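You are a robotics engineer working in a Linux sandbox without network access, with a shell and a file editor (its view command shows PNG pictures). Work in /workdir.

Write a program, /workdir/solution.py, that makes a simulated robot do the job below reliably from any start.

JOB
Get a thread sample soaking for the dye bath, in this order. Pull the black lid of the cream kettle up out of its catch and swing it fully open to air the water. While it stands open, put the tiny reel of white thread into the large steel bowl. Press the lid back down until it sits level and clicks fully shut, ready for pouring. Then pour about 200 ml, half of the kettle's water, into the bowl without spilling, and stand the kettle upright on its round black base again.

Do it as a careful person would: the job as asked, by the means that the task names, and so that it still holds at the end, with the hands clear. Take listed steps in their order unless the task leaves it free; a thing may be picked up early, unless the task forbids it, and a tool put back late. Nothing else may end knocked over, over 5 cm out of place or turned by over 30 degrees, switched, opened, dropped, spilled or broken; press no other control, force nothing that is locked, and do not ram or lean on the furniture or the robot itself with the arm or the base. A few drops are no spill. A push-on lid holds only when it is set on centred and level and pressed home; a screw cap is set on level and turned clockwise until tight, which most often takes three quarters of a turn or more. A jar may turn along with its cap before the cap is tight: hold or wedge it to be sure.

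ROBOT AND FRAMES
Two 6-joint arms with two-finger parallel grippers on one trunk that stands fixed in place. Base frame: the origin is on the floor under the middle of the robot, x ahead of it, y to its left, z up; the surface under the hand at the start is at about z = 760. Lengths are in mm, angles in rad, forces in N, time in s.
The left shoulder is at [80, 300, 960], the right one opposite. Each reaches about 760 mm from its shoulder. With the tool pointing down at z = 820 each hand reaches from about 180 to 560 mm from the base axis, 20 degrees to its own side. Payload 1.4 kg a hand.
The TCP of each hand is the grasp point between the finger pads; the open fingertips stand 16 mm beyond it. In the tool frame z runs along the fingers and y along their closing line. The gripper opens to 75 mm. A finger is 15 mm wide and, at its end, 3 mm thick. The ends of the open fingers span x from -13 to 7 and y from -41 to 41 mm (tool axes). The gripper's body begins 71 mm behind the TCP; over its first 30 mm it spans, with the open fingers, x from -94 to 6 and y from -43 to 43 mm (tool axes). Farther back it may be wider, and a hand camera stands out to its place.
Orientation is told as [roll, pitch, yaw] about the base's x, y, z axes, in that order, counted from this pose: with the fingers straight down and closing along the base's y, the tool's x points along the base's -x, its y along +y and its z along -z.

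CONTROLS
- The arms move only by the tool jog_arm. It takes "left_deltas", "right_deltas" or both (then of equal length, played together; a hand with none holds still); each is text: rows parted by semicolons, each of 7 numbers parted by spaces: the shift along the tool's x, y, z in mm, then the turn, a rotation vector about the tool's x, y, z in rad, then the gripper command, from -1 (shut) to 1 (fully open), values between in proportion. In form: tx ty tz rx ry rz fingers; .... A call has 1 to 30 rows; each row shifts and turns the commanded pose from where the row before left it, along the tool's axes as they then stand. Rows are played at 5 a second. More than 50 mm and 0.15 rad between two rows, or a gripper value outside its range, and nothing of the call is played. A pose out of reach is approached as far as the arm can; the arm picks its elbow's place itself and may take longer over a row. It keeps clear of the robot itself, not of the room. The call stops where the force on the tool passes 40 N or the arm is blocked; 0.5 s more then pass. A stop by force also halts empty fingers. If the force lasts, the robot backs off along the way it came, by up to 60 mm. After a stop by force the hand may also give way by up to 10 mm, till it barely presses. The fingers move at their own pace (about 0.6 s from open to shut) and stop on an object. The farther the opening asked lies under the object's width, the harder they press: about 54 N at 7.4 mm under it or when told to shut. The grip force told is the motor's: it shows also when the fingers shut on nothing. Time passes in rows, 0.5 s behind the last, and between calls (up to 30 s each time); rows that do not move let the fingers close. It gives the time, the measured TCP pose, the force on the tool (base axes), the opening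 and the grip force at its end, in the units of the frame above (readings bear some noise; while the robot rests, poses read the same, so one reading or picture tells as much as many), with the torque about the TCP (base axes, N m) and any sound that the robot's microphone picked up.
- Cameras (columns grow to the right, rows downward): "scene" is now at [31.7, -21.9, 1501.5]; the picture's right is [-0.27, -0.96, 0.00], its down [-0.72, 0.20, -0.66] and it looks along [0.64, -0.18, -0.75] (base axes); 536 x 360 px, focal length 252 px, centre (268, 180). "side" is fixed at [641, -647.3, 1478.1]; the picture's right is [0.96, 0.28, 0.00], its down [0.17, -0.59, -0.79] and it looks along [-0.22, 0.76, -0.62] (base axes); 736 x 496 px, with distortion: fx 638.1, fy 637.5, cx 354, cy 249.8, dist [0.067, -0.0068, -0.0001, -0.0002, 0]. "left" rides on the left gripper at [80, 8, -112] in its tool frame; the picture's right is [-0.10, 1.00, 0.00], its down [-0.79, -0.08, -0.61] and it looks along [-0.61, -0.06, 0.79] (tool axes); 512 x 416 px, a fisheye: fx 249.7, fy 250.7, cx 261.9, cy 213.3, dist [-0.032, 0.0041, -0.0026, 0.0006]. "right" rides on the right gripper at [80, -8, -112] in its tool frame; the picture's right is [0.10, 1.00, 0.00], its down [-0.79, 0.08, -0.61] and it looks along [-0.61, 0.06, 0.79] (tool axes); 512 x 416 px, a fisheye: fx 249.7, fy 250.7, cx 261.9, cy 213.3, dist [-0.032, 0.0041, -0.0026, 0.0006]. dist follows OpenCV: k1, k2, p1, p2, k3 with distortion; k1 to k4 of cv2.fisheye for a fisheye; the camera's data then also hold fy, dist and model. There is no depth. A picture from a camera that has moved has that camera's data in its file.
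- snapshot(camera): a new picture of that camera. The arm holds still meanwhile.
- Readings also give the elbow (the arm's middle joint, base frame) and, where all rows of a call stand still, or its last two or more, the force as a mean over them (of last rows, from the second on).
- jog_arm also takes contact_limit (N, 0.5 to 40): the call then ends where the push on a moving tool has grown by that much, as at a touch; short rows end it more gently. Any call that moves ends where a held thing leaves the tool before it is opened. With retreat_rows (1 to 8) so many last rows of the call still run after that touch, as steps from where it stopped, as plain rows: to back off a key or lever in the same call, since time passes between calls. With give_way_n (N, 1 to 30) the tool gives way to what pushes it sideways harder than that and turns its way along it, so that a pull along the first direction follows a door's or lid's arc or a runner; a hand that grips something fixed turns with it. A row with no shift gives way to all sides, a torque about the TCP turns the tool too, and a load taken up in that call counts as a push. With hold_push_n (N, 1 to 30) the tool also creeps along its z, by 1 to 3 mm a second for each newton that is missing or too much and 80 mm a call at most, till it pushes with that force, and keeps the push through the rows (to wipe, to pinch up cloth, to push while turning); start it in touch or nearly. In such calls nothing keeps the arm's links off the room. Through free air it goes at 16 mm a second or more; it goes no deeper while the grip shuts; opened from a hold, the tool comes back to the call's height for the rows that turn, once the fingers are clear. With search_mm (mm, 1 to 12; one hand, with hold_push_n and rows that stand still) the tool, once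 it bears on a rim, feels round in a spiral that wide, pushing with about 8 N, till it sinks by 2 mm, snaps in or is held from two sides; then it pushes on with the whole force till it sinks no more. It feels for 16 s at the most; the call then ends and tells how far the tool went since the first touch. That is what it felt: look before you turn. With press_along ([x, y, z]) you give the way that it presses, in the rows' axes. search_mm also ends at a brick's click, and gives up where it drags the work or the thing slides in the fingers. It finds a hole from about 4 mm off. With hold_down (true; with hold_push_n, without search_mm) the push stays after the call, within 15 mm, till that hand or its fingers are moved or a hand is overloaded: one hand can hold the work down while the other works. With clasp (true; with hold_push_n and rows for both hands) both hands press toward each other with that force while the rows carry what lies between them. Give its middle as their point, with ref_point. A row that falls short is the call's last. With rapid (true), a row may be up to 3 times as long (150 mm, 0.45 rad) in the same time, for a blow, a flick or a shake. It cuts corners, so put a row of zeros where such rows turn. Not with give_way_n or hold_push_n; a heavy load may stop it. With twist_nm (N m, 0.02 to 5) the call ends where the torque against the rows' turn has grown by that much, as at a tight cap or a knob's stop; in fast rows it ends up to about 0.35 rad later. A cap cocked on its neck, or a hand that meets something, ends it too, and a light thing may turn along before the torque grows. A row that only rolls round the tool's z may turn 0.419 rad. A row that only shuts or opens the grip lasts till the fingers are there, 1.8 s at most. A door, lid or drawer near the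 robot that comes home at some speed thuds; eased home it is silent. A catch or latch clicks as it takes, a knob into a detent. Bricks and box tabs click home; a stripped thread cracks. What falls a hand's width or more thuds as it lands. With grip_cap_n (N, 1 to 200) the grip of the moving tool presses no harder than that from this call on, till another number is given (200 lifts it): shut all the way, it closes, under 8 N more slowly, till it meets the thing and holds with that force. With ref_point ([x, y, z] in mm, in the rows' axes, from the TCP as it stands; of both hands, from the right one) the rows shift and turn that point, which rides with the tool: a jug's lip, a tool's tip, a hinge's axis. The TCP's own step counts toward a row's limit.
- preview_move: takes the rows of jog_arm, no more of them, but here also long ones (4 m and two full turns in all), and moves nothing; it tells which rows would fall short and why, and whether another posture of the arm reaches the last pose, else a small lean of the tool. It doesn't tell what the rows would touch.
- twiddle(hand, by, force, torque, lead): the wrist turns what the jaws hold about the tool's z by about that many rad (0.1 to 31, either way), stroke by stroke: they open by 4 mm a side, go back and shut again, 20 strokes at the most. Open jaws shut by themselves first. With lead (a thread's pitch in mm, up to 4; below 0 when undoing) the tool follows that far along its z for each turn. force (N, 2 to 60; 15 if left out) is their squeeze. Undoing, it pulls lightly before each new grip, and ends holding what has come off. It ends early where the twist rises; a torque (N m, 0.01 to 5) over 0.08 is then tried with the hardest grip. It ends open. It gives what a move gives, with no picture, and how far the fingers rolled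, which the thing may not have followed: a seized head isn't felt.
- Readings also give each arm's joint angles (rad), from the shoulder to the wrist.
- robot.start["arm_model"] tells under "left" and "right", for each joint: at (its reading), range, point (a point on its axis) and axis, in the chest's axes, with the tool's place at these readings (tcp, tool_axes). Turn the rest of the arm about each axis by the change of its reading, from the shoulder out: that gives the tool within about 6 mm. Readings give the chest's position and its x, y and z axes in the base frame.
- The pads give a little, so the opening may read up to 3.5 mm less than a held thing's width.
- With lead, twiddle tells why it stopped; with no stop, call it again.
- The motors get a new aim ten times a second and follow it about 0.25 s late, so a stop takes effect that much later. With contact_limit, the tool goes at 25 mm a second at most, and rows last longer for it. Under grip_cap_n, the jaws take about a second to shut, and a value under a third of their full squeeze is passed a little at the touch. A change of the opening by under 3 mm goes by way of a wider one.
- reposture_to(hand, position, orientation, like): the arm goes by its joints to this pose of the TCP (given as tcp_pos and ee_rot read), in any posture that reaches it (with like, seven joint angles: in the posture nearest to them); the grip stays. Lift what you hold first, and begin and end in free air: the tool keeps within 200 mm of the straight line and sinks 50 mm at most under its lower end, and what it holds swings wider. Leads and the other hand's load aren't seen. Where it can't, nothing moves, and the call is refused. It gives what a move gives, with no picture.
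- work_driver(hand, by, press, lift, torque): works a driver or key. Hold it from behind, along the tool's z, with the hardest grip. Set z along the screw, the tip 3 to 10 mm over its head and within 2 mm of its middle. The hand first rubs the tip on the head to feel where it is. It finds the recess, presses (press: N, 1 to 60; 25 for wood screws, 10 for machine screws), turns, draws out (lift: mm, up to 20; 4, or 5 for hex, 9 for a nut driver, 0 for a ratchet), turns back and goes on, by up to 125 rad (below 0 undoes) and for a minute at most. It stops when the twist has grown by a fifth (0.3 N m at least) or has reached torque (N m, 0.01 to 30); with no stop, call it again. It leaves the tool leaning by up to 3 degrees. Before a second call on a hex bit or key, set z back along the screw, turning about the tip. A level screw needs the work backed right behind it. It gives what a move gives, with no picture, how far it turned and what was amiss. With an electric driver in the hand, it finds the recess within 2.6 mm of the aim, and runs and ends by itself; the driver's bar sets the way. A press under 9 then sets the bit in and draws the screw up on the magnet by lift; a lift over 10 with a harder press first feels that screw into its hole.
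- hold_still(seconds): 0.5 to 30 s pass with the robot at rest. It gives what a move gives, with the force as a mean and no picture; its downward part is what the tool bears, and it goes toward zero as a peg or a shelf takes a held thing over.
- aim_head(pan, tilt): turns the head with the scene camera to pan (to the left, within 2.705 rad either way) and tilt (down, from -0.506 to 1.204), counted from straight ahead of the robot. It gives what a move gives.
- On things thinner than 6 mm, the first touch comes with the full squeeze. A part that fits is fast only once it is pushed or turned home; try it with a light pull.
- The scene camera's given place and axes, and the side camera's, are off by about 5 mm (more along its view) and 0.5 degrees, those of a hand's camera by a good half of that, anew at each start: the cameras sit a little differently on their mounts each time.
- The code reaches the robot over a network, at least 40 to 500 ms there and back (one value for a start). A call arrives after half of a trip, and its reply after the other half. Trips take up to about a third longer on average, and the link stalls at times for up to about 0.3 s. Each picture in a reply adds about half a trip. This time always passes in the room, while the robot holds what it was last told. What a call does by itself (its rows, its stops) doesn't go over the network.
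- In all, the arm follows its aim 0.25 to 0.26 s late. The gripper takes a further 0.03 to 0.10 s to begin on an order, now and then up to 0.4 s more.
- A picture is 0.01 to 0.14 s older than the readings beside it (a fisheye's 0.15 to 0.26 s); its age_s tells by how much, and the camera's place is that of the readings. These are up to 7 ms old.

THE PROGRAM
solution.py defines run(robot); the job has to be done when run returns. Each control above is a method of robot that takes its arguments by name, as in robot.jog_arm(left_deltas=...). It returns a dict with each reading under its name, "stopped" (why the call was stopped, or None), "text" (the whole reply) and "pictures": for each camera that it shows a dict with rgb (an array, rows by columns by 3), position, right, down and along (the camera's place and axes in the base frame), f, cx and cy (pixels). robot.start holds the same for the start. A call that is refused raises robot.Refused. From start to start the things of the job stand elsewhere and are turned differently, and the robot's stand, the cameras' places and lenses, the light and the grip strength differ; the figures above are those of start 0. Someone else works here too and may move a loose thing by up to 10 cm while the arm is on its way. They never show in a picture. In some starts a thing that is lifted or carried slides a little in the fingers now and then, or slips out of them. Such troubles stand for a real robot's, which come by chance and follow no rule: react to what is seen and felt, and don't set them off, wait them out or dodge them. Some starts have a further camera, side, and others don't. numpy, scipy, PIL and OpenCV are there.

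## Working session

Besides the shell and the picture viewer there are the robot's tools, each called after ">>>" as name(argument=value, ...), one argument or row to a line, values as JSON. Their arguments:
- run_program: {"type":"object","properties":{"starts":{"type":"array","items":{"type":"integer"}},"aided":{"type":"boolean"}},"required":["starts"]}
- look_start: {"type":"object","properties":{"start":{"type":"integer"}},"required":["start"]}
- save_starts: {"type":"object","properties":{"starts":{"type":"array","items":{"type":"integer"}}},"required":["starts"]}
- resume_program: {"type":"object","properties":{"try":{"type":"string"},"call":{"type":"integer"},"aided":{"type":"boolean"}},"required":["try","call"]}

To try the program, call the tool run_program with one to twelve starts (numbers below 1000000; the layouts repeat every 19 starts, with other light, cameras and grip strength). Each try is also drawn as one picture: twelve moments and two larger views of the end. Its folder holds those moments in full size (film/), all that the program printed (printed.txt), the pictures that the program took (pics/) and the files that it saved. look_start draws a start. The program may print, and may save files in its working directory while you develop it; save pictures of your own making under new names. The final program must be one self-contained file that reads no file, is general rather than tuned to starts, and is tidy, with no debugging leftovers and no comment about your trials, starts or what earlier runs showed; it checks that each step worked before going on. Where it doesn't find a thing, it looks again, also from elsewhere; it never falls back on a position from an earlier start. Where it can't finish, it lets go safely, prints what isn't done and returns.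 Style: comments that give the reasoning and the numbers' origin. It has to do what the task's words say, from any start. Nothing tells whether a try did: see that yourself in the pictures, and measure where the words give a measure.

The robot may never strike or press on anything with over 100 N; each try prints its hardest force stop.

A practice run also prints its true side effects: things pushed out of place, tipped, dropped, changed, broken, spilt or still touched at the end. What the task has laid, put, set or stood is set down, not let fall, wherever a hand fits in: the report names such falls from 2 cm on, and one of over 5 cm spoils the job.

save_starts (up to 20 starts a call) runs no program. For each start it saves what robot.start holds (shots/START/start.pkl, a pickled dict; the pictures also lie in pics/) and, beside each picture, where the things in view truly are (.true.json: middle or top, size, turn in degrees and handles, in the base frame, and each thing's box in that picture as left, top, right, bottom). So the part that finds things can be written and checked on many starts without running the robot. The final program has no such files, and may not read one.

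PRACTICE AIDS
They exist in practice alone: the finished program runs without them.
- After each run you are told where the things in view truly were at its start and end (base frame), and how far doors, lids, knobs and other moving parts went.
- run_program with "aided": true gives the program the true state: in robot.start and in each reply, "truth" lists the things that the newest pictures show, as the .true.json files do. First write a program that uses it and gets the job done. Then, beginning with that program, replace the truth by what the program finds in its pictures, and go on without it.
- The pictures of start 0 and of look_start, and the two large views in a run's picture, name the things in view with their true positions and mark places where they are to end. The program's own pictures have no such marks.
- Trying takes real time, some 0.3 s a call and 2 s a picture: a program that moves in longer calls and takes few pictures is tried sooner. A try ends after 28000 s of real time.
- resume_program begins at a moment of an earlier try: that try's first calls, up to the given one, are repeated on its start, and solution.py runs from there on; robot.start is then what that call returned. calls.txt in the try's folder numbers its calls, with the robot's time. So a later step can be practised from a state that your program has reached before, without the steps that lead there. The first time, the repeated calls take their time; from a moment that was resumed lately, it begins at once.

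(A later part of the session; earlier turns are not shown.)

View /tmp/s.png

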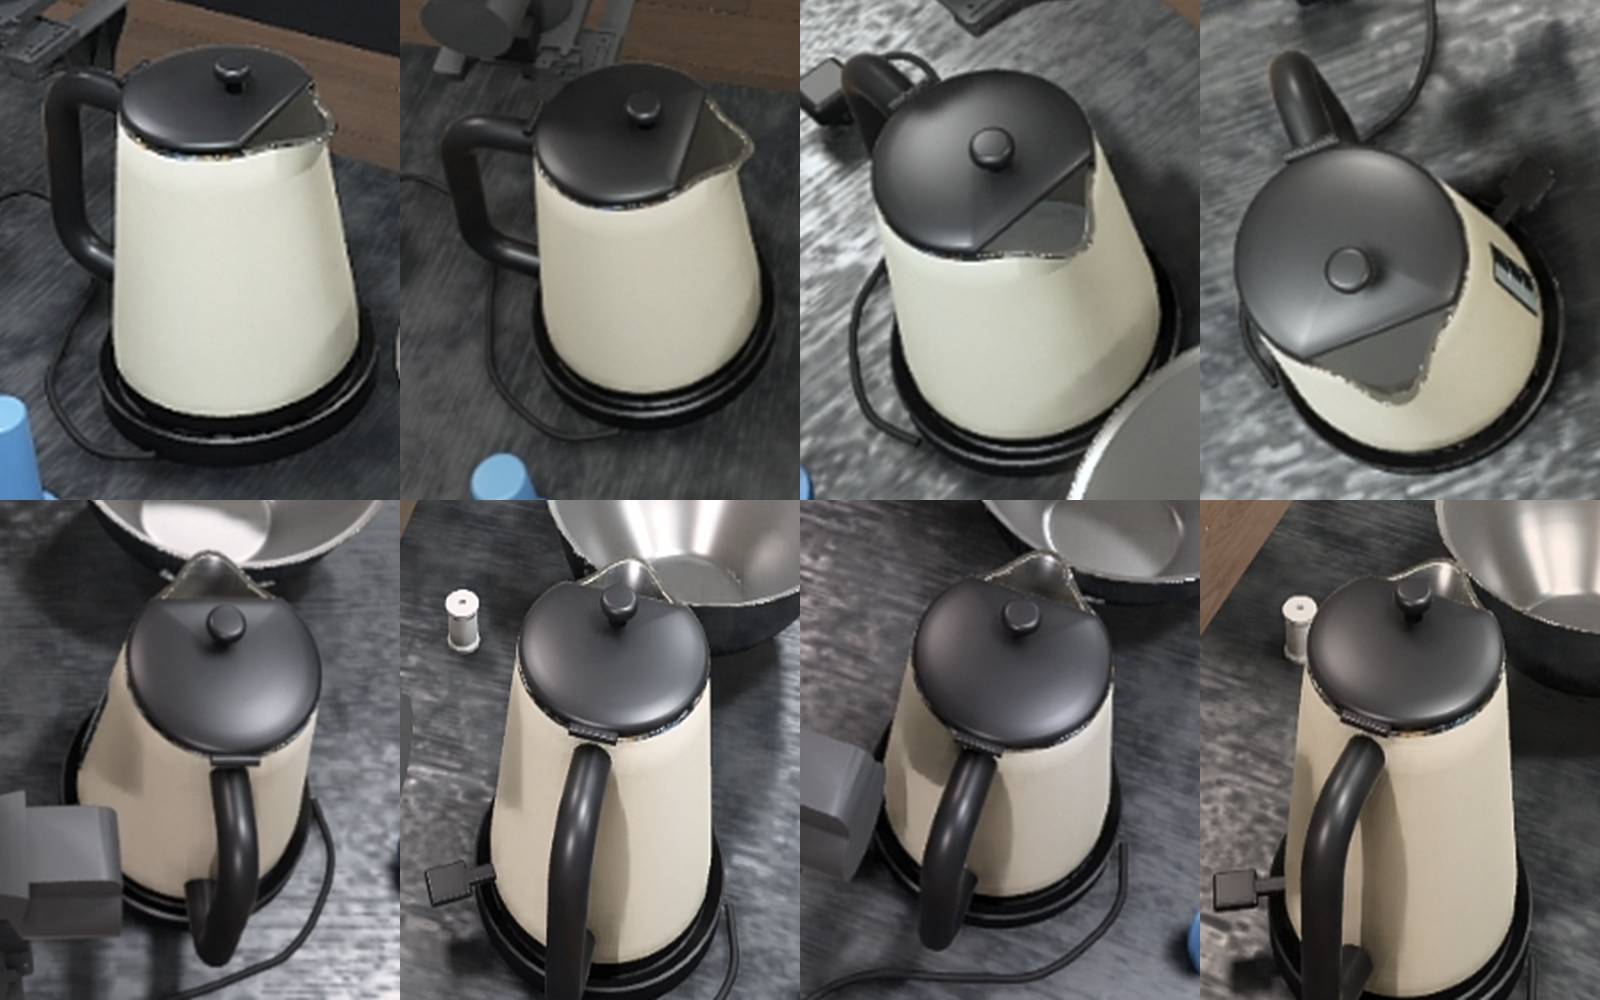

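```bash
mkdir -p /workdir/dev && cd /workdir/dev && cat > geo.py <<'EOF'
import numpy as np, cv2
from scipy.spatial.transform import Rotation as Rot
DOWN=np.diag([-1.,1.,-1.])
def rv(v): return Rot.from_rotvec(np.asarray(v,float)).as_matrix()
def vr(R): return Rot.from_matrix(R).as_rotvec()
def rpy2R(r): return Rot.from_euler('xyz',r).as_matrix()@DOWN
def R2rpy(R): return Rot.from_matrix(R@DOWN).as_euler('xyz')
class Kin:
    def __init__(s,m,chest=(0,0,960)):
        idx=[0,1,3,4,5,6]
        s.at=np.array(m['at'])[idx]; s.rng=np.array(m['range'])[idx]
        s.pt=np.array(m['point'])[idx]+chest; s.ax=np.array(m['axis'])[idx]
        s.ax/=np.linalg.norm(s.ax,axis=1)[:,None]
        s.tcp=np.array(m['tcp'])+chest; s.R=np.array(m['tool_axes']).T
        u,_,vt=np.linalg.svd(s.R); s.R=u@vt
    def fk(s,q,full=False):
        R=np.eye(3); t=np.zeros(3); P=[];A=[]
        for i in range(6):
            P.append(R@s.pt[i]+t); A.append(R@s.ax[i])
            Ri=rv(s.ax[i]*(q[i]-s.at[i])); ti=s.pt[i]-Ri@s.pt[i]
            t=R@ti+t; R=R@Ri
        p=R@s.tcp+t; Rt=R@s.R
        return (p,Rt,np.array(P),np.array(A)) if full else (p,Rt)
    def jac(s,q):
        p,R,P,A=s.fk(q,True)
        return p,R,np.vstack([np.cross(A,p-P).T,A.T])
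    def ik(s,p,R,q0=None,it=100):
        q=s.at.copy() if q0 is None else np.array(q0,float)
        for _ in range(it):
            pc,Rc,J=s.jac(q)
            e=np.r_[p-pc,200*vr(R@Rc.T)]; J[3:]*=200
            if np.linalg.norm(e)<0.05: break
            dq=np.linalg.solve(J.T@J+25*np.eye(6),J.T@e)
            dq*=min(1,0.3/np.abs(dq).max())
            q=np.clip(q+dq,s.rng[:,0],s.rng[:,1])
        return q,np.linalg.norm(e)
def toolR(z,y):
    z=np.array(z,float); z/=np.linalg.norm(z); y=np.array(y,float); y-=z*(y@z); y/=np.linalg.norm(y)
    return np.c_[np.cross(y,z),y,z]
def project(c,P):
    P=np.atleast_2d(np.asarray(P,float))-np.array(c['position'])
    X=P@np.array(c['right']);Y=P@np.array(c['down']);Z=P@np.array(c['along'])
    f=c['f'];fy=c.get('fy',f);m=c.get('model')
    if m=='fisheye':
        r=np.hypot(X,Y)+1e-9;th=np.arctan2(r,Z);k=c['dist']
        td=th*(1+k[0]*th**2+k[1]*th**4+k[2]*th**6+k[3]*th**8)
        return np.c_[c['cx']+f*td*X/r,c['cy']+fy*td*Y/r]
    x=X/Z;y=Y/Z
    if m=='radial':
        k=c['dist'];r2=x*x+y*y;d=1+k[0]*r2+k[1]*r2**2+k[4]*r2**3
        x,y=x*d+2*k[2]*x*y+k[3]*(r2+2*x*x),y*d+k[2]*(r2+2*y*y)+2*k[3]*x*y
    return np.c_[c['cx']+f*x,c['cy']+fy*y]
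EOF
cat > reach.py <<'EOF'
from geo import *
import pickle
np.set_printoptions(precision=2,suppress=True,linewidth=150)
d=pickle.load(open('../shots/0/start.pkl','rb'))
K={h:Kin(d['arm_model'][h]) for h in('left','right')}
print(K['right'].fk(K['right'].at), rpy2R(d['right_ee_rot']))
k=K['right']
for kx,ky in[(510,-90),(610,-90),(610,-140),(560,-190),(510,-140)]:
    print('kettle',kx,ky)
    for pitch in (0,15,30):
      for sgn in (1,-1):
        a=np.radians(pitch)
        R=toolR([np.cos(a),0,-np.sin(a)],[0,sgn,0])
        q,e=k.ik(np.array([kx,ky-125,889.]),R,[0,0.5,1.6,-0.5,1.57,0 if sgn>0 else 2])
        print(' side grasp',pitch,sgn,q,round(e,1))
    for lean in (0,30,45,60,90):
        a=np.radians(lean)
        for sgn in (1,-1):
            R=toolR([0,np.sin(a),-np.cos(a)],[sgn,0,0])
            q,e=k.ik(np.array([kx,ky-125,900.]),R)
            print(' back grasp',lean,sgn,q,round(e,1))
    for pitch in (0,20,40,60):
        a=np.radians(pitch)
        R=toolR([np.sin(a),0,-np.cos(a)],[0,1,0])
        q,e=k.ik(np.array([kx,ky+13,1005.]),R)
        print(' knob',pitch,q,round(e,1))
EOF
python3 reach.py
```

```text
(array([ 397.4, -299.9,  885.4]), array([[-1.  , -0.01,  0.  ],
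       [-0.01,  1.  , -0.  ],
       [-0.  , -0.  , -1.  ]])) [[-1.   -0.01  0.  ]
 [-0.01  1.   -0.  ]
 [-0.   -0.   -1.  ]]
kettle 510 -90
 side grasp 0 1 [ 0.29  0.59  2.57 -1.54  1.86 -0.  ] 17.4
 side grasp 0 -1 [-1.22  1.9   3.05 -1.54  0.18  2.06] 319.2
 side grasp 15 1 [ 0.28  0.34  2.49 -0.98  1.84  0.07] 0.0
 side grasp 15 -1 [ 0.23  0.82  2.59 -1.54  1.77  2.06] 236.8
 side grasp 30 1 [ 0.25  0.25  2.28 -0.43  1.79  0.13] 0.0
 side grasp 30 -1 [ 0.23  0.48  2.6  -0.97  1.77  2.06] 245.1
 back grasp 0 1 [0.09 0.75 1.11 1.28 1.57 1.66] 0.0
 back grasp 0 -1 [ 0.28  0.84  0.96  1.34  1.57 -1.29] 0.0
 back grasp 30 1 [-0.08  0.79  1.22  1.18  1.05  1.48] 0.0
 back grasp 30 -1 [ 0.09  0.73  1.15  1.21  1.05 -1.47] 0.0
 back grasp 45 1 [-0.14  0.87  1.22  1.19  0.8   1.37] 0.0
 back grasp 45 -1 [-0.    0.75  1.18  1.21  0.79 -1.58] 0.0
 back grasp 60 1 [-0.18  1.    1.16  1.28  0.55  1.22] 0.0
 back grasp 60 -1 [-0.08  0.82  1.17  1.29  0.53 -1.73] 0.0
 back grasp 90 1 [-0.18  1.57  0.46  1.54  0.14  0.36] 204.8
 back grasp 90 -1 [-0.17  1.43  0.29  1.54  0.06 -2.06] 135.4
 knob 0 [0.42 0.95 0.43 1.41 1.57 0.43] 81.1
 knob 20 [0.47 0.88 0.47 1.41 1.73 0.45] 20.8
 knob 40 [0.53 0.49 1.21 0.81 1.9  0.43] 0.0
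 knob 60 [0.6  0.26 1.74 0.18 2.08 0.33] 0.0
kettle 610 -90
 side grasp 0 1 [ 0.22  0.74  2.14 -1.31  1.79 -0.  ] 0.0
 side grasp 0 -1 [ 0.16  1.14  2.03 -1.54  1.69  2.06] 228.7
 side grasp 15 1 [ 0.21  0.59  2.04 -0.8   1.77  0.05] 0.0
 side grasp 15 -1 [ 0.18  0.88  2.16 -1.21  1.74  2.06] 231.0
 side grasp 30 1 [ 0.2   0.56  1.82 -0.28  1.74  0.1 ] 0.0
 side grasp 30 -1 [ 0.17  0.66  2.16 -0.73  1.72  2.06] 239.2
 back grasp 0 1 [0.07 1.33 0.03 1.54 1.57 1.65] 39.6
 back grasp 0 -1 [ 0.23  1.15  0.43  1.4   1.57 -1.35] 40.4
 back grasp 30 1 [-0.07  1.23  0.43  1.4   1.05  1.51] 28.8
 back grasp 30 -1 [ 0.07  1.29  0.13  1.54  1.05 -1.48] 29.1
 back grasp 45 1 [-0.12  1.29  0.43  1.4   0.79  1.43] 30.0
 back grasp 45 -1 [-0.    1.22  0.33  1.42  0.78 -1.55] 39.1
 back grasp 60 1 [-0.15  1.37  0.43  1.41  0.54  1.33] 37.7
 back grasp 60 -1 [-0.07  1.22  0.44  1.41  0.53 -1.66] 36.3
 back grasp 90 1 [-0.13  1.53  0.43  1.39  0.03  1.28] 41.4
 back grasp 90 -1 [-0.13  1.34  0.46  1.4   0.03 -1.74] 45.1
 knob 0 [0.36 1.02 0.43 1.39 1.57 0.36] 114.6
 knob 20 [0.4  0.98 0.43 1.36 1.7  0.37] 81.8
 knob 40 [0.44 0.97 0.43 1.09 1.85 0.34] 12.6
 knob 60 [0.48 0.6  1.26 0.29 1.98 0.25] 0.0
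kettle 610 -140
 side grasp 0 1 [ 0.09  0.73  2.18 -1.33  1.66 -0.  ] 0.0
 side grasp 0 -1 [ 0.02  1.14  2.06 -1.54  1.54  2.06] 229.2
 side grasp 15 1 [ 0.09  0.57  2.08 -0.82  1.65  0.02] 0.0
 side grasp 15 -1 [ 0.05  0.87  2.19 -1.23  1.62  2.06] 224.1
 side grasp 30 1 [ 0.08  0.54  1.86 -0.3   1.64  0.04] 0.0
 side grasp 30 -1 [ 0.05  0.65  2.19 -0.74  1.61  2.06] 226.4
 back grasp 0 1 [-0.02  1.1   0.52  1.39  1.57  1.56] 30.5
 back grasp 0 -1 [ 0.14  1.14  0.45  1.4   1.57 -1.43] 36.5
 back grasp 30 1 [-0.16  1.23  0.43  1.4   1.05  1.41] 38.4
 back grasp 30 -1 [-0.02  1.26  0.19  1.54  1.05 -1.58] 32.6
 back grasp 45 1 [-0.2   1.29  0.43  1.41  0.8   1.32] 45.5
 back grasp 45 -1 [-0.09  1.21  0.35  1.43  0.79 -1.68] 57.4
 back grasp 60 1 [-0.23  1.37  0.43  1.41  0.56  1.19] 61.7
 back grasp 60 -1 [-0.15  1.2   0.48  1.4   0.54 -1.8 ] 56.9
 back grasp 90 1 [-0.23  1.54  0.43  1.42  0.14  0.62] 165.3
 back grasp 90 -1 [-0.22  1.38  0.37  1.47  0.07 -2.06] 110.6
 knob 0 [0.28 1.01 0.43 1.39 1.57 0.29] 103.2
 knob 20 [0.31 0.97 0.43 1.37 1.68 0.29] 67.8
 knob 40 [0.35 0.91 0.51 1.06 1.79 0.27] 0.0
 knob 60 [0.38 0.51 1.41 0.21 1.9  0.2 ] 0.0
kettle 560 -190
 side grasp 0 1 [-0.05  0.64  2.41 -1.48  1.53 -0.  ] 0.0
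 side grasp 0 -1 [-0.19  1.17  2.32 -1.54  1.16  2.06] 256.1
 side grasp 15 1 [-0.04  0.44  2.32 -0.93  1.53 -0.01] 0.0
 side grasp 15 -1 [-0.09  0.82  2.4  -1.39  1.48  2.06] 216.6
 side grasp 30 1 [-0.04  0.38  2.11 -0.39  1.54 -0.02] 0.0
 side grasp 30 -1 [-0.09  0.55  2.41 -0.86  1.49  2.06] 212.2
 back grasp 0 1 [-0.12  1.18  0.3   1.54  1.57  1.45] 38.9
 back grasp 0 -1 [ 0.06  1.11  0.44  1.54  1.57 -1.51] 15.6
 back grasp 30 1 [-0.27  1.21  0.43  1.5   1.07  1.27] 67.7
 back grasp 30 -1 [-0.12  1.29  0.08  1.54  1.05 -1.71] 50.1
 back grasp 45 1 [-0.32  1.28  0.43  1.46  0.83  1.15] 77.8
 back grasp 45 -1 [-0.2   1.31  0.09  1.54  0.8  -1.84] 61.1
 back grasp 60 1 [-0.35  1.36  0.43  1.45  0.61  0.98] 100.3
 back grasp 60 -1 [-0.27  1.32  0.19  1.54  0.58 -2.03] 91.4
 back grasp 90 1 [-0.35  1.53  0.43  1.43  0.28  0.26] 235.0
 back grasp 90 -1 [-0.34  1.5   0.17  1.54  0.11 -2.06] 108.1
 knob 0 [0.22 0.96 0.43 1.4  1.57 0.22] 79.6
 knob 20 [0.25 0.91 0.43 1.4  1.65 0.23] 16.9
 knob 40 [0.28 0.5  1.2  0.76 1.75 0.22] 0.0
 knob 60 [0.31 0.26 1.76 0.1  1.84 0.16] 0.0
kettle 510 -140
 side grasp 0 1 [ 0.12  0.58  2.62 -1.54  1.69 -0.  ] 27.9
 side grasp 0 -1 [-1.09  1.91  3.05 -1.54  0.18  2.06] 345.8
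 side grasp 15 1 [ 0.12  0.32  2.53 -1.01  1.68  0.03] 0.0
 side grasp 15 -1 [ 0.04  0.83  2.62 -1.54  1.56  2.06] 230.0
 side grasp 30 1 [ 0.11  0.23  2.32 -0.45  1.66  0.05] 0.0
 side grasp 30 -1 [ 0.06  0.47  2.63 -1.    1.62  2.06] 228.0
 back grasp 0 1 [-0.02  0.74  1.13  1.27  1.57  1.55] 0.0
 back grasp 0 -1 [ 0.17  0.78  1.07  1.3   1.57 -1.4 ] 0.0
 back grasp 30 1 [-0.19  0.84  1.13  1.28  1.06  1.35] 0.0
 back grasp 30 -1 [-0.02  0.75  1.12  1.29  1.05 -1.6 ] 0.0
 back grasp 45 1 [-0.25  0.95  1.07  1.35  0.82  1.23] 0.0
 back grasp 45 -1 [-0.11  0.8   1.09  1.36  0.79 -1.73] 0.0
 back grasp 60 1 [-0.28  1.12  0.95  1.52  0.59  1.04] 0.0
 back grasp 60 -1 [-0.19  0.92  1.    1.54  0.55 -1.94] 1.0
 back grasp 90 1 [-0.28  1.56  0.43  1.48  0.25  0.18] 250.5
 back grasp 90 -1 [-0.27  1.47  0.23  1.54  0.09 -2.06] 127.1
 knob 0 [0.34 0.93 0.43 1.41 1.57 0.34] 87.8
 knob 20 [0.38 0.85 0.51 1.46 1.7  0.36] 0.0
 knob 40 [0.43 0.38 1.37 0.74 1.84 0.34] 0.0
 knob 60 [0.49 0.16 1.86 0.12 1.99 0.26] 0.0
```

```bash
cd /workdir/dev && cat > exlib.py <<'EOF'
np.set_printoptions(precision=2,suppress=True,linewidth=170)
def pose(r,h): return np.array(r[h+'_tcp_pos'],float),rpy2R(r[h+'_ee_rot'])
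def rows_for(p0,R0,way,step=25,ang=0.1):
    out=[]
    for p1,R1,g in way:
        w=vr(R0.T@R1); n=int(max(1,np.ceil(np.linalg.norm(p1-p0)/step),np.ceil(np.linalg.norm(w)/ang)))
        R=R0
        for i in range(n):
            out.append(list(R.T@(p1-p0)/n)+list(w/n)+[g]); R=R@rv(w/n)
        p0,R0=p1,R1
    return out
def txt(rows): return '; '.join(' '.join(f'{v:.4f}' for v in r) for r in rows)
def show(tag,r,h):
    print(tag,'t',r['time_s'],r[h+'_tcp_pos'],r[h+'_ee_rot'],'F',r[h+'_wrist_force'],'T',r[h+'_wrist_torque'],'open',r[h+'_opening'],r[h+'_grasp_force'],'stop',r['stopped'],list(r.get('pictures',{})))
def truth(r,*names):
    for t in r.get('truth',[]):
        if t['name'] in names: print('    ',{k:v for k,v in t.items() if k in('name','centre','yaw','tilt','now','handles','foot_top_z','pivot','axis') or k not in ('box','size','moves','shut_open')})
def T(r,name):
    return [t for t in r['truth'] if t['name']==name][0]
EOF
cat > e1.py <<'EOF'
def run(robot):
    r=robot.start; h='right'
    print(type(r['truth']), list(r))
    show('s',r,h)
    for i in range(3):
        r=robot.jog_arm(right_deltas='0 0 0 0 0 0 1'); show('zero',r,h)
    print(r['text']); print(list(r))
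    for i in range(3):
        r=robot.jog_arm(right_deltas='0 0 -2 0 0 0 1'); show('up2',r,h)
    for i in range(3):
        r=robot.jog_arm(right_deltas='0 0 -20 0 0 0 1'); show('up20',r,h)
    for i in range(3):
        r=robot.jog_arm(right_deltas='0 0 2 0 0 0 1'); show('dn2',r,h)
    p,R=pose(r,h)
    H=np.array(T(robot.start,'kettle')['handles'][0])
    a=np.radians(15); z=np.array([np.cos(a),0,-np.sin(a)]); R1=toolR(z,[0,1,0])
    p1=H-70*z
    rows=rows_for(p,R,[(p1,R1,1)])
    print(robot.preview_move(right_deltas=txt(rows))['text'])
    r=robot.jog_arm(right_deltas=txt(rows)); show('pre',r,h); print(p1,R2rpy(R1)); print(r['text'])
    for c in('side','scene','right'): r=robot.snapshot(camera=c)
    print(r['text'],list(r))
    r=robot.aim_head(pan=-0.3,tilt=0.9); print(r['text'],list(r['pictures']))
    r=robot.hold_still(seconds=1); print(r['text'],list(r['pictures']))
EOF
cat > mk.sh <<'EOF'
#!/bin/bash
cd /workdir/dev; cat geo.py exlib.py "$@" > ../solution.py
EOF
chmod +x mk.sh; ./mk.sh e1.py
```

```text
(no output)
```

>>> run_program(
  starts=[6],
  aided=true,
)

```text
start 6: the program ran to its end; ended at 17 s after 19 calls; force stops 0; side effects: none; picture: runs/002_start6/film.png
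truly, at the start (base frame, mm): kettle lid middle [561.0, -193.0, 975.0], turned to -0.0 degrees (shut 0.0, open 82.0); thread spool middle [413.0, 156.0, 781.0], turned 133.0 degrees; dye bowl middle [603.0, 82.0, 822.0], turned 83.0 degrees; kettle middle [560.0, -221.0, 874.0], turned -90.0 degrees; kettle switch middle [463.0, -245.0, 798.0], turned to 0.0 degrees (shut 0.0, open 14.0); kettle base cord middle [569.0, -318.0, 769.0]; kettle plug middle [540.0, -430.0, 781.0], turned -90.0 degrees; kettle base middle [560.0, -190.0, 771.0], turned -90.0 degrees; ball winder core middle [740.0, -230.0, 807.0], turned -90.0 degrees; taut yarn hank middle [676.0, 550.0, 813.0], turned -90.0 degrees; ball winder core middle [800.0, -310.0, 807.0], turned -90.0 degrees
truly, at the end (base frame, mm): kettle lid middle [561.0, -193.0, 975.0], turned to -0.0 degrees (shut 0.0, open 82.0); thread spool middle [413.0, 156.0, 781.0], turned 133.0 degrees; dye bowl middle [603.0, 82.0, 822.0], turned 83.0 degrees; kettle middle [560.0, -221.0, 874.0], turned -90.0 degrees; kettle switch middle [463.0, -245.0, 798.0], turned to 0.0 degrees (shut 0.0, open 14.0); kettle base cord middle [569.0, -318.0, 769.0]; kettle plug middle [540.0, -430.0, 781.0], turned -90.0 degrees; kettle base middle [560.0, -190.0, 771.0], turned -90.0 degrees; ball winder core middle [740.0, -230.0, 807.0], turned -90.0 degrees; ball winder core middle [800.0, -310.0, 807.0], turned -90.0 degrees; empty spool middle [800.0, -90.0, 811.0], turned -90.0 degrees; taut yarn hank middle [676.0, 550.0, 813.0], turned -90.0 degrees; ball winder crank middle [660.0, -670.0, 823.0], turned to 0.0 degrees (shut 0.0, open 360.0); full spool middle [870.0, -160.0, 811.0], turned -90.0 degrees; ball winder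 chuck middle [810.0, -598.0, 811.0], turned to 0.0 degrees (shut 0.0, open 360.0); empty spool middle [820.0, -10.0, 811.0], turned -90.0 degrees
truly, parts that move: kettle lid turns from 0 (shut) to 82 (open) degrees: -0 at the start, -0 to -0 on the way, -0 at the end; kettle switch turns from 0 (shut) to 14 (open) degrees: 0 at the start, 0 to 0 on the way, 0 at the end; ball winder crank turns from 0 (shut) to 360 (open) degrees: 0 at the start, 0 to 0 on the way, 0 at the end; ball winder chuck turns from 0 (shut) to 360 (open) degrees: 0 at the start, 0 to 0 on the way, 0 at the end
 3.2] T [0.0, 0.07, -0.06] open 75.0 0.1 stop None []
[ 492.39 -315.    907.12] [ 0.   -1.31  0.  ]
time_s: 13.4
left_tcp_pos: [394.6, 301.5, 889.2]
left_ee_rot: [0.005, 0.011, -0.005]
left_wrist_force: [0.6, -0.5, -1.2]
left_wrist_torque: [0.0, -0.01, 0.01]
left_opening: 75.2
left_grasp_force: 0.1
left_joint angles: [0.0, 0.463, 0.0, 1.618, 1.072, 1.576, -0.005]
left_elbow: [197.8, 302.1, 1196.6]
right_tcp_pos: [493.0, -313.2, 912.8]
right_ee_rot: [0.004, -1.325, -0.007]
right_wrist_force: [0.5, 0.6, 3.2]
right_wrist_torque: [0.0, 0.07, -0.06]
right_opening: 75.0
right_grasp_force: 0.1
right_joint angles: [-0.045, 0.173, 0.0, 2.594, -0.951, 1.529, -0.01]
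right_elbow: [125.9, -303.1, 1218.9]
right joints allow a turn about the tool's z of: [2.094, -1.92]
chest position: [-0.1, 0.1, 959.9]
chest axes: [[1.0, 0.0, 0.0], [0.0, 1.0, 0.0], [0.0, 0.0, 1.0]]
head pan, tilt: [-0.312, 0.805]
taken ['stopped', 'text', 'taken', 'truth', 'pictures']
time_s: 15.1
left_tcp_pos: [394.6, 301.5, 889.2]
left_ee_rot: [0.005, 0.011, -0.005]
left_wrist_force: [0.5, -0.4, 0.5]
left_wrist_torque: [0.05, 0.01, -0.02]
left_opening: 75.2
left_grasp_force: 0.0
left_joint angles: [0.0, 0.463, 0.0, 1.618, 1.072, 1.576, -0.005]
left_elbow: [197.8, 302.1, 1196.6]
right_tcp_pos: [492.9, -313.3, 912.7]
right_ee_rot: [0.004, -1.325, -0.007]
right_wrist_force: [0.6, 0.2, 2.1]
right_wrist_torque: [-0.02, 0.02, 0.0]
right_opening: 75.0
right_grasp_force: 0.0
right_joint angles: [-0.045, 0.173, 0.0, 2.594, -0.949, 1.529, -0.01]
right_elbow: [125.9, -303.1, 1218.9]
chest position: [-0.1, 0.1, 959.9]
chest axes: [[1.0, 0.0, 0.0], [0.0, 1.0, 0.0], [0.0, 0.0, 1.0]]
head pan, tilt: [-0.302, 0.902] []
time_s: 16.8
left_tcp_pos: [394.6, 301.5, 889.2]
left_ee_rot: [0.005, 0.011, -0.005]
left_wrist_force: [0.0, -0.4, -0.6]
left_mean force: [-0.09, -0.03, -0.06]
left_wrist_torque: [0.0, -0.01, 0.03]
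left_opening: 75.2
left_grasp_force: 0.1
left_joint angles: [0.0, 0.463, 0.0, 1.618, 1.072, 1.576, -0.005]
left_elbow: [197.8, 302.1, 1196.6]
right_tcp_pos: [492.8, -313.3, 912.6]
right_ee_rot: [0.004, -1.325, -0.007]
right_wrist_force: [-0.7, 0.7, 2.1]
right_mean force: [0.04, 0.73, 2.16]
right_wrist_torque: [0.01, 0.03, -0.02]
right_opening: 75.0
right_grasp_force: 0.0
right_joint angles: [-0.045, 0.173, 0.0, 2.595, -0.949, 1.529, -0.01]
right_elbow: [125.9, -303.1, 1218.9]
chest position: [-0.1, 0.1, 959.9]
chest axes: [[1.0, 0.0, 0.0], [0.0, 1.0, 0.0], [0.0, 0.0, 1.0]]
head pan, tilt: [-0.302, 0.902] []
```

```bash
cd /workdir/runs/002_start6; ls . pics film; head -c 4200 printed.txt | grep -v '^left\|^chest'; cat calls.txt | cut -c1-150
```

```text
.:
calls.txt
film
film.png
pics
printed.txt
solution.py

film:
00_0s.png
01_0s.png
02_6s.png
03_6s.png
04_6s.png
05_13s.png
06_13s.png
07_14s.png
08_14s.png
09_14s.png
10_17s.png
11_17s.png

pics:
000_left.json
000_left.png
000_right.json
000_right.png
000_scene.json
000_scene.png
000_side.json
000_side.png
017_side.json
017_side.png
018_scene.json
018_scene.png
019_right.json
019_right.png
<class 'list'> ['stopped', 'text', 'time_s', 'left_tcp_pos', 'left_ee_rot', 'left_wrist_force', 'left_wrist_torque', 'left_opening', 'left_grasp_force', 'left_joint angles', 'left_elbow', 'right_tcp_pos', 'right_ee_rot', 'right_wrist_force', 'right_wrist_torque', 'right_opening', 'right_grasp_force', 'right_joint angles', 'right_elbow', 'chest position', 'chest axes', 'head pan, tilt', 'truth', 'pictures', 'arm_model']
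s t 0.0 [397.3, -297.6, 882.5] [0.005, 0.0, 0.009] F [0.1, 1.0, -0.7] T [0.0, 0.02, 0.01] open 75.0 0.1 stop None ['scene', 'right', 'left', 'side']
zero t 0.9 [397.4, -297.3, 882.5] [0.005, 0.0, 0.009] F [-0.1, 0.4, -0.7] T [0.01, 0.01, 0.03] open 75.0 0.1 stop None []
zero t 1.7 [397.4, -297.3, 882.5] [0.005, 0.0, 0.009] F [0.1, 0.2, 0.3] T [0.01, -0.02, 0.0] open 75.0 0.0 stop None []
zero t 2.5 [397.4, -297.3, 882.5] [0.005, 0.0, 0.009] F [-0.7, 0.0, 0.2] T [0.0, -0.01, -0.03] open 75.0 0.1 stop None []
time_s: 2.5
right_tcp_pos: [397.4, -297.3, 882.5]
right_ee_rot: [0.005, 0.0, 0.009]
right_wrist_force: [-0.7, 0.0, 0.2]
right_mean force: [0.19, 0.42, -0.2]
right_wrist_torque: [0.0, -0.01, -0.03]
right_opening: 75.0
right_grasp_force: 0.1
right_joint angles: [0.005, 0.471, 0.0, 1.632, 1.038, 1.566, -0.003]
right_elbow: [200.8, -300.5, 1191.9]
right joints allow a turn about the tool's z of: [2.094, -2.094]
head pan, tilt: [-0.312, 0.805]
['stopped', 'text', 'time_s', 'left_tcp_pos', 'left_ee_rot', 'left_wrist_force', 'left_mean force', 'left_wrist_torque', 'left_opening', 'left_grasp_force', 'left_joint angles', 'left_elbow', 'right_tcp_pos', 'right_ee_rot', 'right_wrist_force', 'right_mean force', 'right_wrist_torque', 'right_opening', 'right_grasp_force', 'right_joint angles', 'right_elbow', "right joints allow a turn about the tool's z of", 'chest position', 'chest axes', 'head pan, tilt', 'truth', 'pictures']
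up2 t 3.3 [397.2, -297.5, 882.7] [0.005, 0.0, 0.009] F [2.1, 0.7, -0.3] T [-0.01, -0.04, -0.01] open 75.0 0.0 stop None []
up2 t 4.1 [396.2, -297.8, 883.2] [0.005, 0.005, 0.009] F [-2.0, 0.1, -1.0] T [-0.02, -0.02, 0.0] open 75.0 0.0 stop None []
up2 t 4.9 [395.3, -297.5, 883.8] [0.005, 0.009, 0.009] F [-1.1, -0.3, -1.5] T [-0.02, -0.03, 0.01] open 75.0 0.1 stop None []
up20 t 5.8 [394.8, -297.4, 901.4] [0.005, 0.017, 0.011] F [0.0, -1.0, -2.5] T [-0.01, -0.03, 0.0] open 75.0 0.1 stop None []
up20 t 6.6 [396.1, -297.6, 921.7] [0.005, 0.015, 0.011] F [-1.0, 0.3, -3.2] T [-0.02, -0.06, -0.04] open 75.0 0.1 stop None []
up20 t 7.4 [396.3, -297.5, 942.0] [0.005, 0.015, 0.011] F [-1.4, 0.0, -2.6] T [0.03, -0.05, 0.03] open 75.0 0.1 stop None []
dn2 t 8.3 [396.7, -297.9, 941.8] [0.005, 0.015, 0.009] F [3.6, 0.4, 0.6] T [-0.03, 0.03, 0.01] open 75.0 0.1 stop None []
dn2 t 9.1 [397.2, -297.9, 941.6] [0.005, 0.012, 0.008] F [3.9, 0.5, 0.7] T [0.0, 0.01, 0.02] open 75.0 0.0 stop None []
dn2 t 9.9 [398.3, -298.0, 940.9] [0.005, 0.007, 0.009] F [4.1, 0.7, 1.0] T [0.05, 0.05, 0.0] open 75.0 0.0 stop None []
every row is in reach
pre t 13.4 [493.0, -313.2, 912.8] [0.004, -1.325, -0.007] F [0.5, 0.6, 3.2] T [0.0, 0.07, -0.06] open 75.0 0.1 stop None []
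[ 492.39 -315.    907.12] [ 0.   -1.31  0.  ]
time_s: 13.4
right_tcp_pos: [493.0, -313.2, 912.8]
right_ee_rot: [0.004, -1.325, -0.007]
right_wrist_force: [0.5, 0.6, 3.2]
right_wrist_torque: [0.0, 0.07, -0.06]
right_opening: 75.0
right_grasp_force: 0.1
right_joint angles: [-0.045, 0.173, 0.0, 2.594, -0.951, 1.529, -0.01]
right_elbow: [125.9, -303.1, 1218.9]
right
1 0.9 s jog_arm
2 1.7 s jog_arm
3 2.5 s jog_arm
4 3.3 s jog_arm
5 4.1 s jog_arm
6 4.9 s jog_arm
7 5.8 s jog_arm
8 6.6 s jog_arm
9 7.4 s jog_arm
10 8.3 s jog_arm
11 9.1 s jog_arm
12 9.9 s jog_arm
13 10.0 s preview_move
14 13.4 s jog_arm
15 13.5 s snapshot
16 13.7 s snapshot
17 13.9 s snapshot
18 15.1 s aim_head
19 16.8 s hold_still
```

```bash
cd /workdir/dev && cat > mont.py <<'EOF'
#!/usr/bin/env python3
# mont.py out cols scale file[:x0,y0,x1,y1[:scale]] ...
import sys
from PIL import Image, ImageDraw
out,cols,sc=sys.argv[1],int(sys.argv[2]),float(sys.argv[3]); ims=[]
for a in sys.argv[4:]:
    p=a.split(':'); im=Image.open(p[0]).convert('RGB'); s=sc
    if len(p)>1 and p[1]: im=im.crop(tuple(map(int,p[1].split(','))))
    if len(p)>2: s=float(p[2])
    im=im.resize((int(im.width*s),int(im.height*s)),Image.LANCZOS)
    ImageDraw.Draw(im).text((3,3),'/'.join(p[0].split('/')[-3:]),fill=(255,255,0)); ims.append(im)
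rows=[ims[i:i+cols] for i in range(0,len(ims),cols)]
W=Image.new('RGB',(max(sum(i.width for i in r) for r in rows),sum(max(i.height for i in r) for r in rows)))
y=0
for r in rows:
    x=0
    for i in r: W.paste(i,(x,y)); x+=i.width
    y+=max(i.height for i in r)
W.save(out)
EOF
chmod +x mont.py; cd ../runs/002_start6/pics; /workdir/dev/mont.py /tmp/a.png 3 1 017_side.png:0,0,400,420:1.3 018_scene.png:200,80,460,300:2 019_right.png::1.25
```

```text
(no output)
```

View /tmp/a.png

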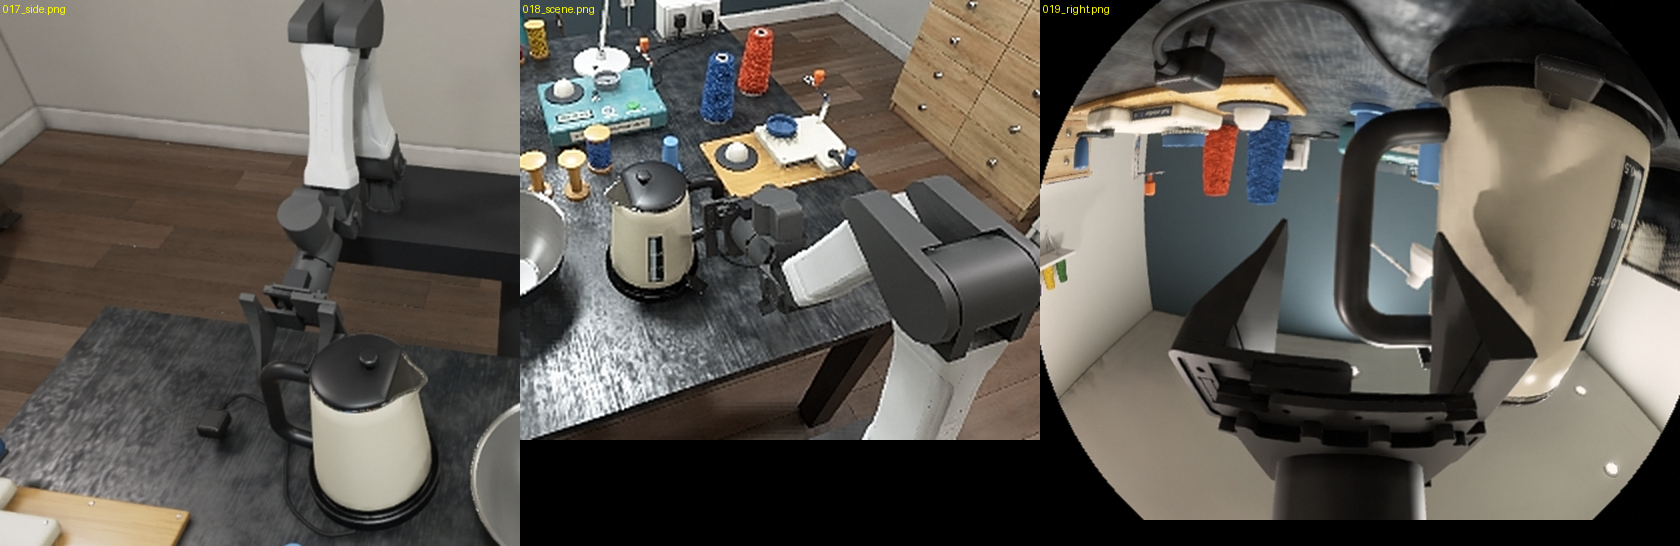

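```bash
cd /workdir/dev && cat >> exlib.py <<'EOF'
class A:
    def __init__(s,robot,h):
        s.r=robot; s.h=h; s.p,s.R=pose(robot.start,h); s.g=1; s.last=robot.start
    def go(s,way,step=25,ang=0.1,tag='',**kw):
        rows=rows_for(s.p,s.R,way,step,ang)
        for i in range(0,len(rows),30):
            r=s.r.jog_arm(**{s.h+'_deltas':txt(rows[i:i+30])},**kw)
            if r['stopped']: break
        s.p,s.R,s.g=way[-1]; s.last=r
        if r['stopped']: s.p,s.R=pose(r,s.h)
        show(tag,r,s.h); print('      cmd',s.p,R2rpy(s.R), [l for l in r['text'].split('\n') if not l.startswith(('left_','right_','chest','head','time','right joints','left joints'))])
        return r
    def to(s,p=None,R=None,g=None,**kw):
        return s.go([(s.p if p is None else np.array(p,float),s.R if R is None else R,s.g if g is None else g)],**kw)
def G(w): return w/37.5-1
EOF
cat > e2.py <<'EOF'
def run(robot):
    a=A(robot,'right')
    K=T(robot.start,'kettle'); H=np.array(K['handles'][0])
    depth={-190:30,-90:0,-140:45}[T(robot.start,'kettle base')['centre'][1]]
    an=np.radians(12); z=np.array([np.cos(an),0,-np.sin(an)]); R1=toolR(z,[0,1,0])
    H=H+[0,-3,0]
    a.to(a.p+[0,0,40])
    a.to(H-70*z,R1,G(55),tag='pre')
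    a.to(H+depth*z,tag='in',step=12)
    robot.snapshot(camera='right')
    a.to(g=-1,tag='shut')
    r=robot.snapshot(camera='scene'); truth(r,'kettle')
    for i in range(4):
        a.to(a.p+[0,0,15],step=5,tag='lift')
        r=robot.snapshot(camera='scene'); truth(r,'kettle')
    r=robot.hold_still(seconds=5); show('hold',r,'right')
    r=robot.snapshot(camera='right');r=robot.snapshot(camera='side'); truth(r,'kettle')
EOF
./mk.sh e2.py
```

```text
(no output)
```

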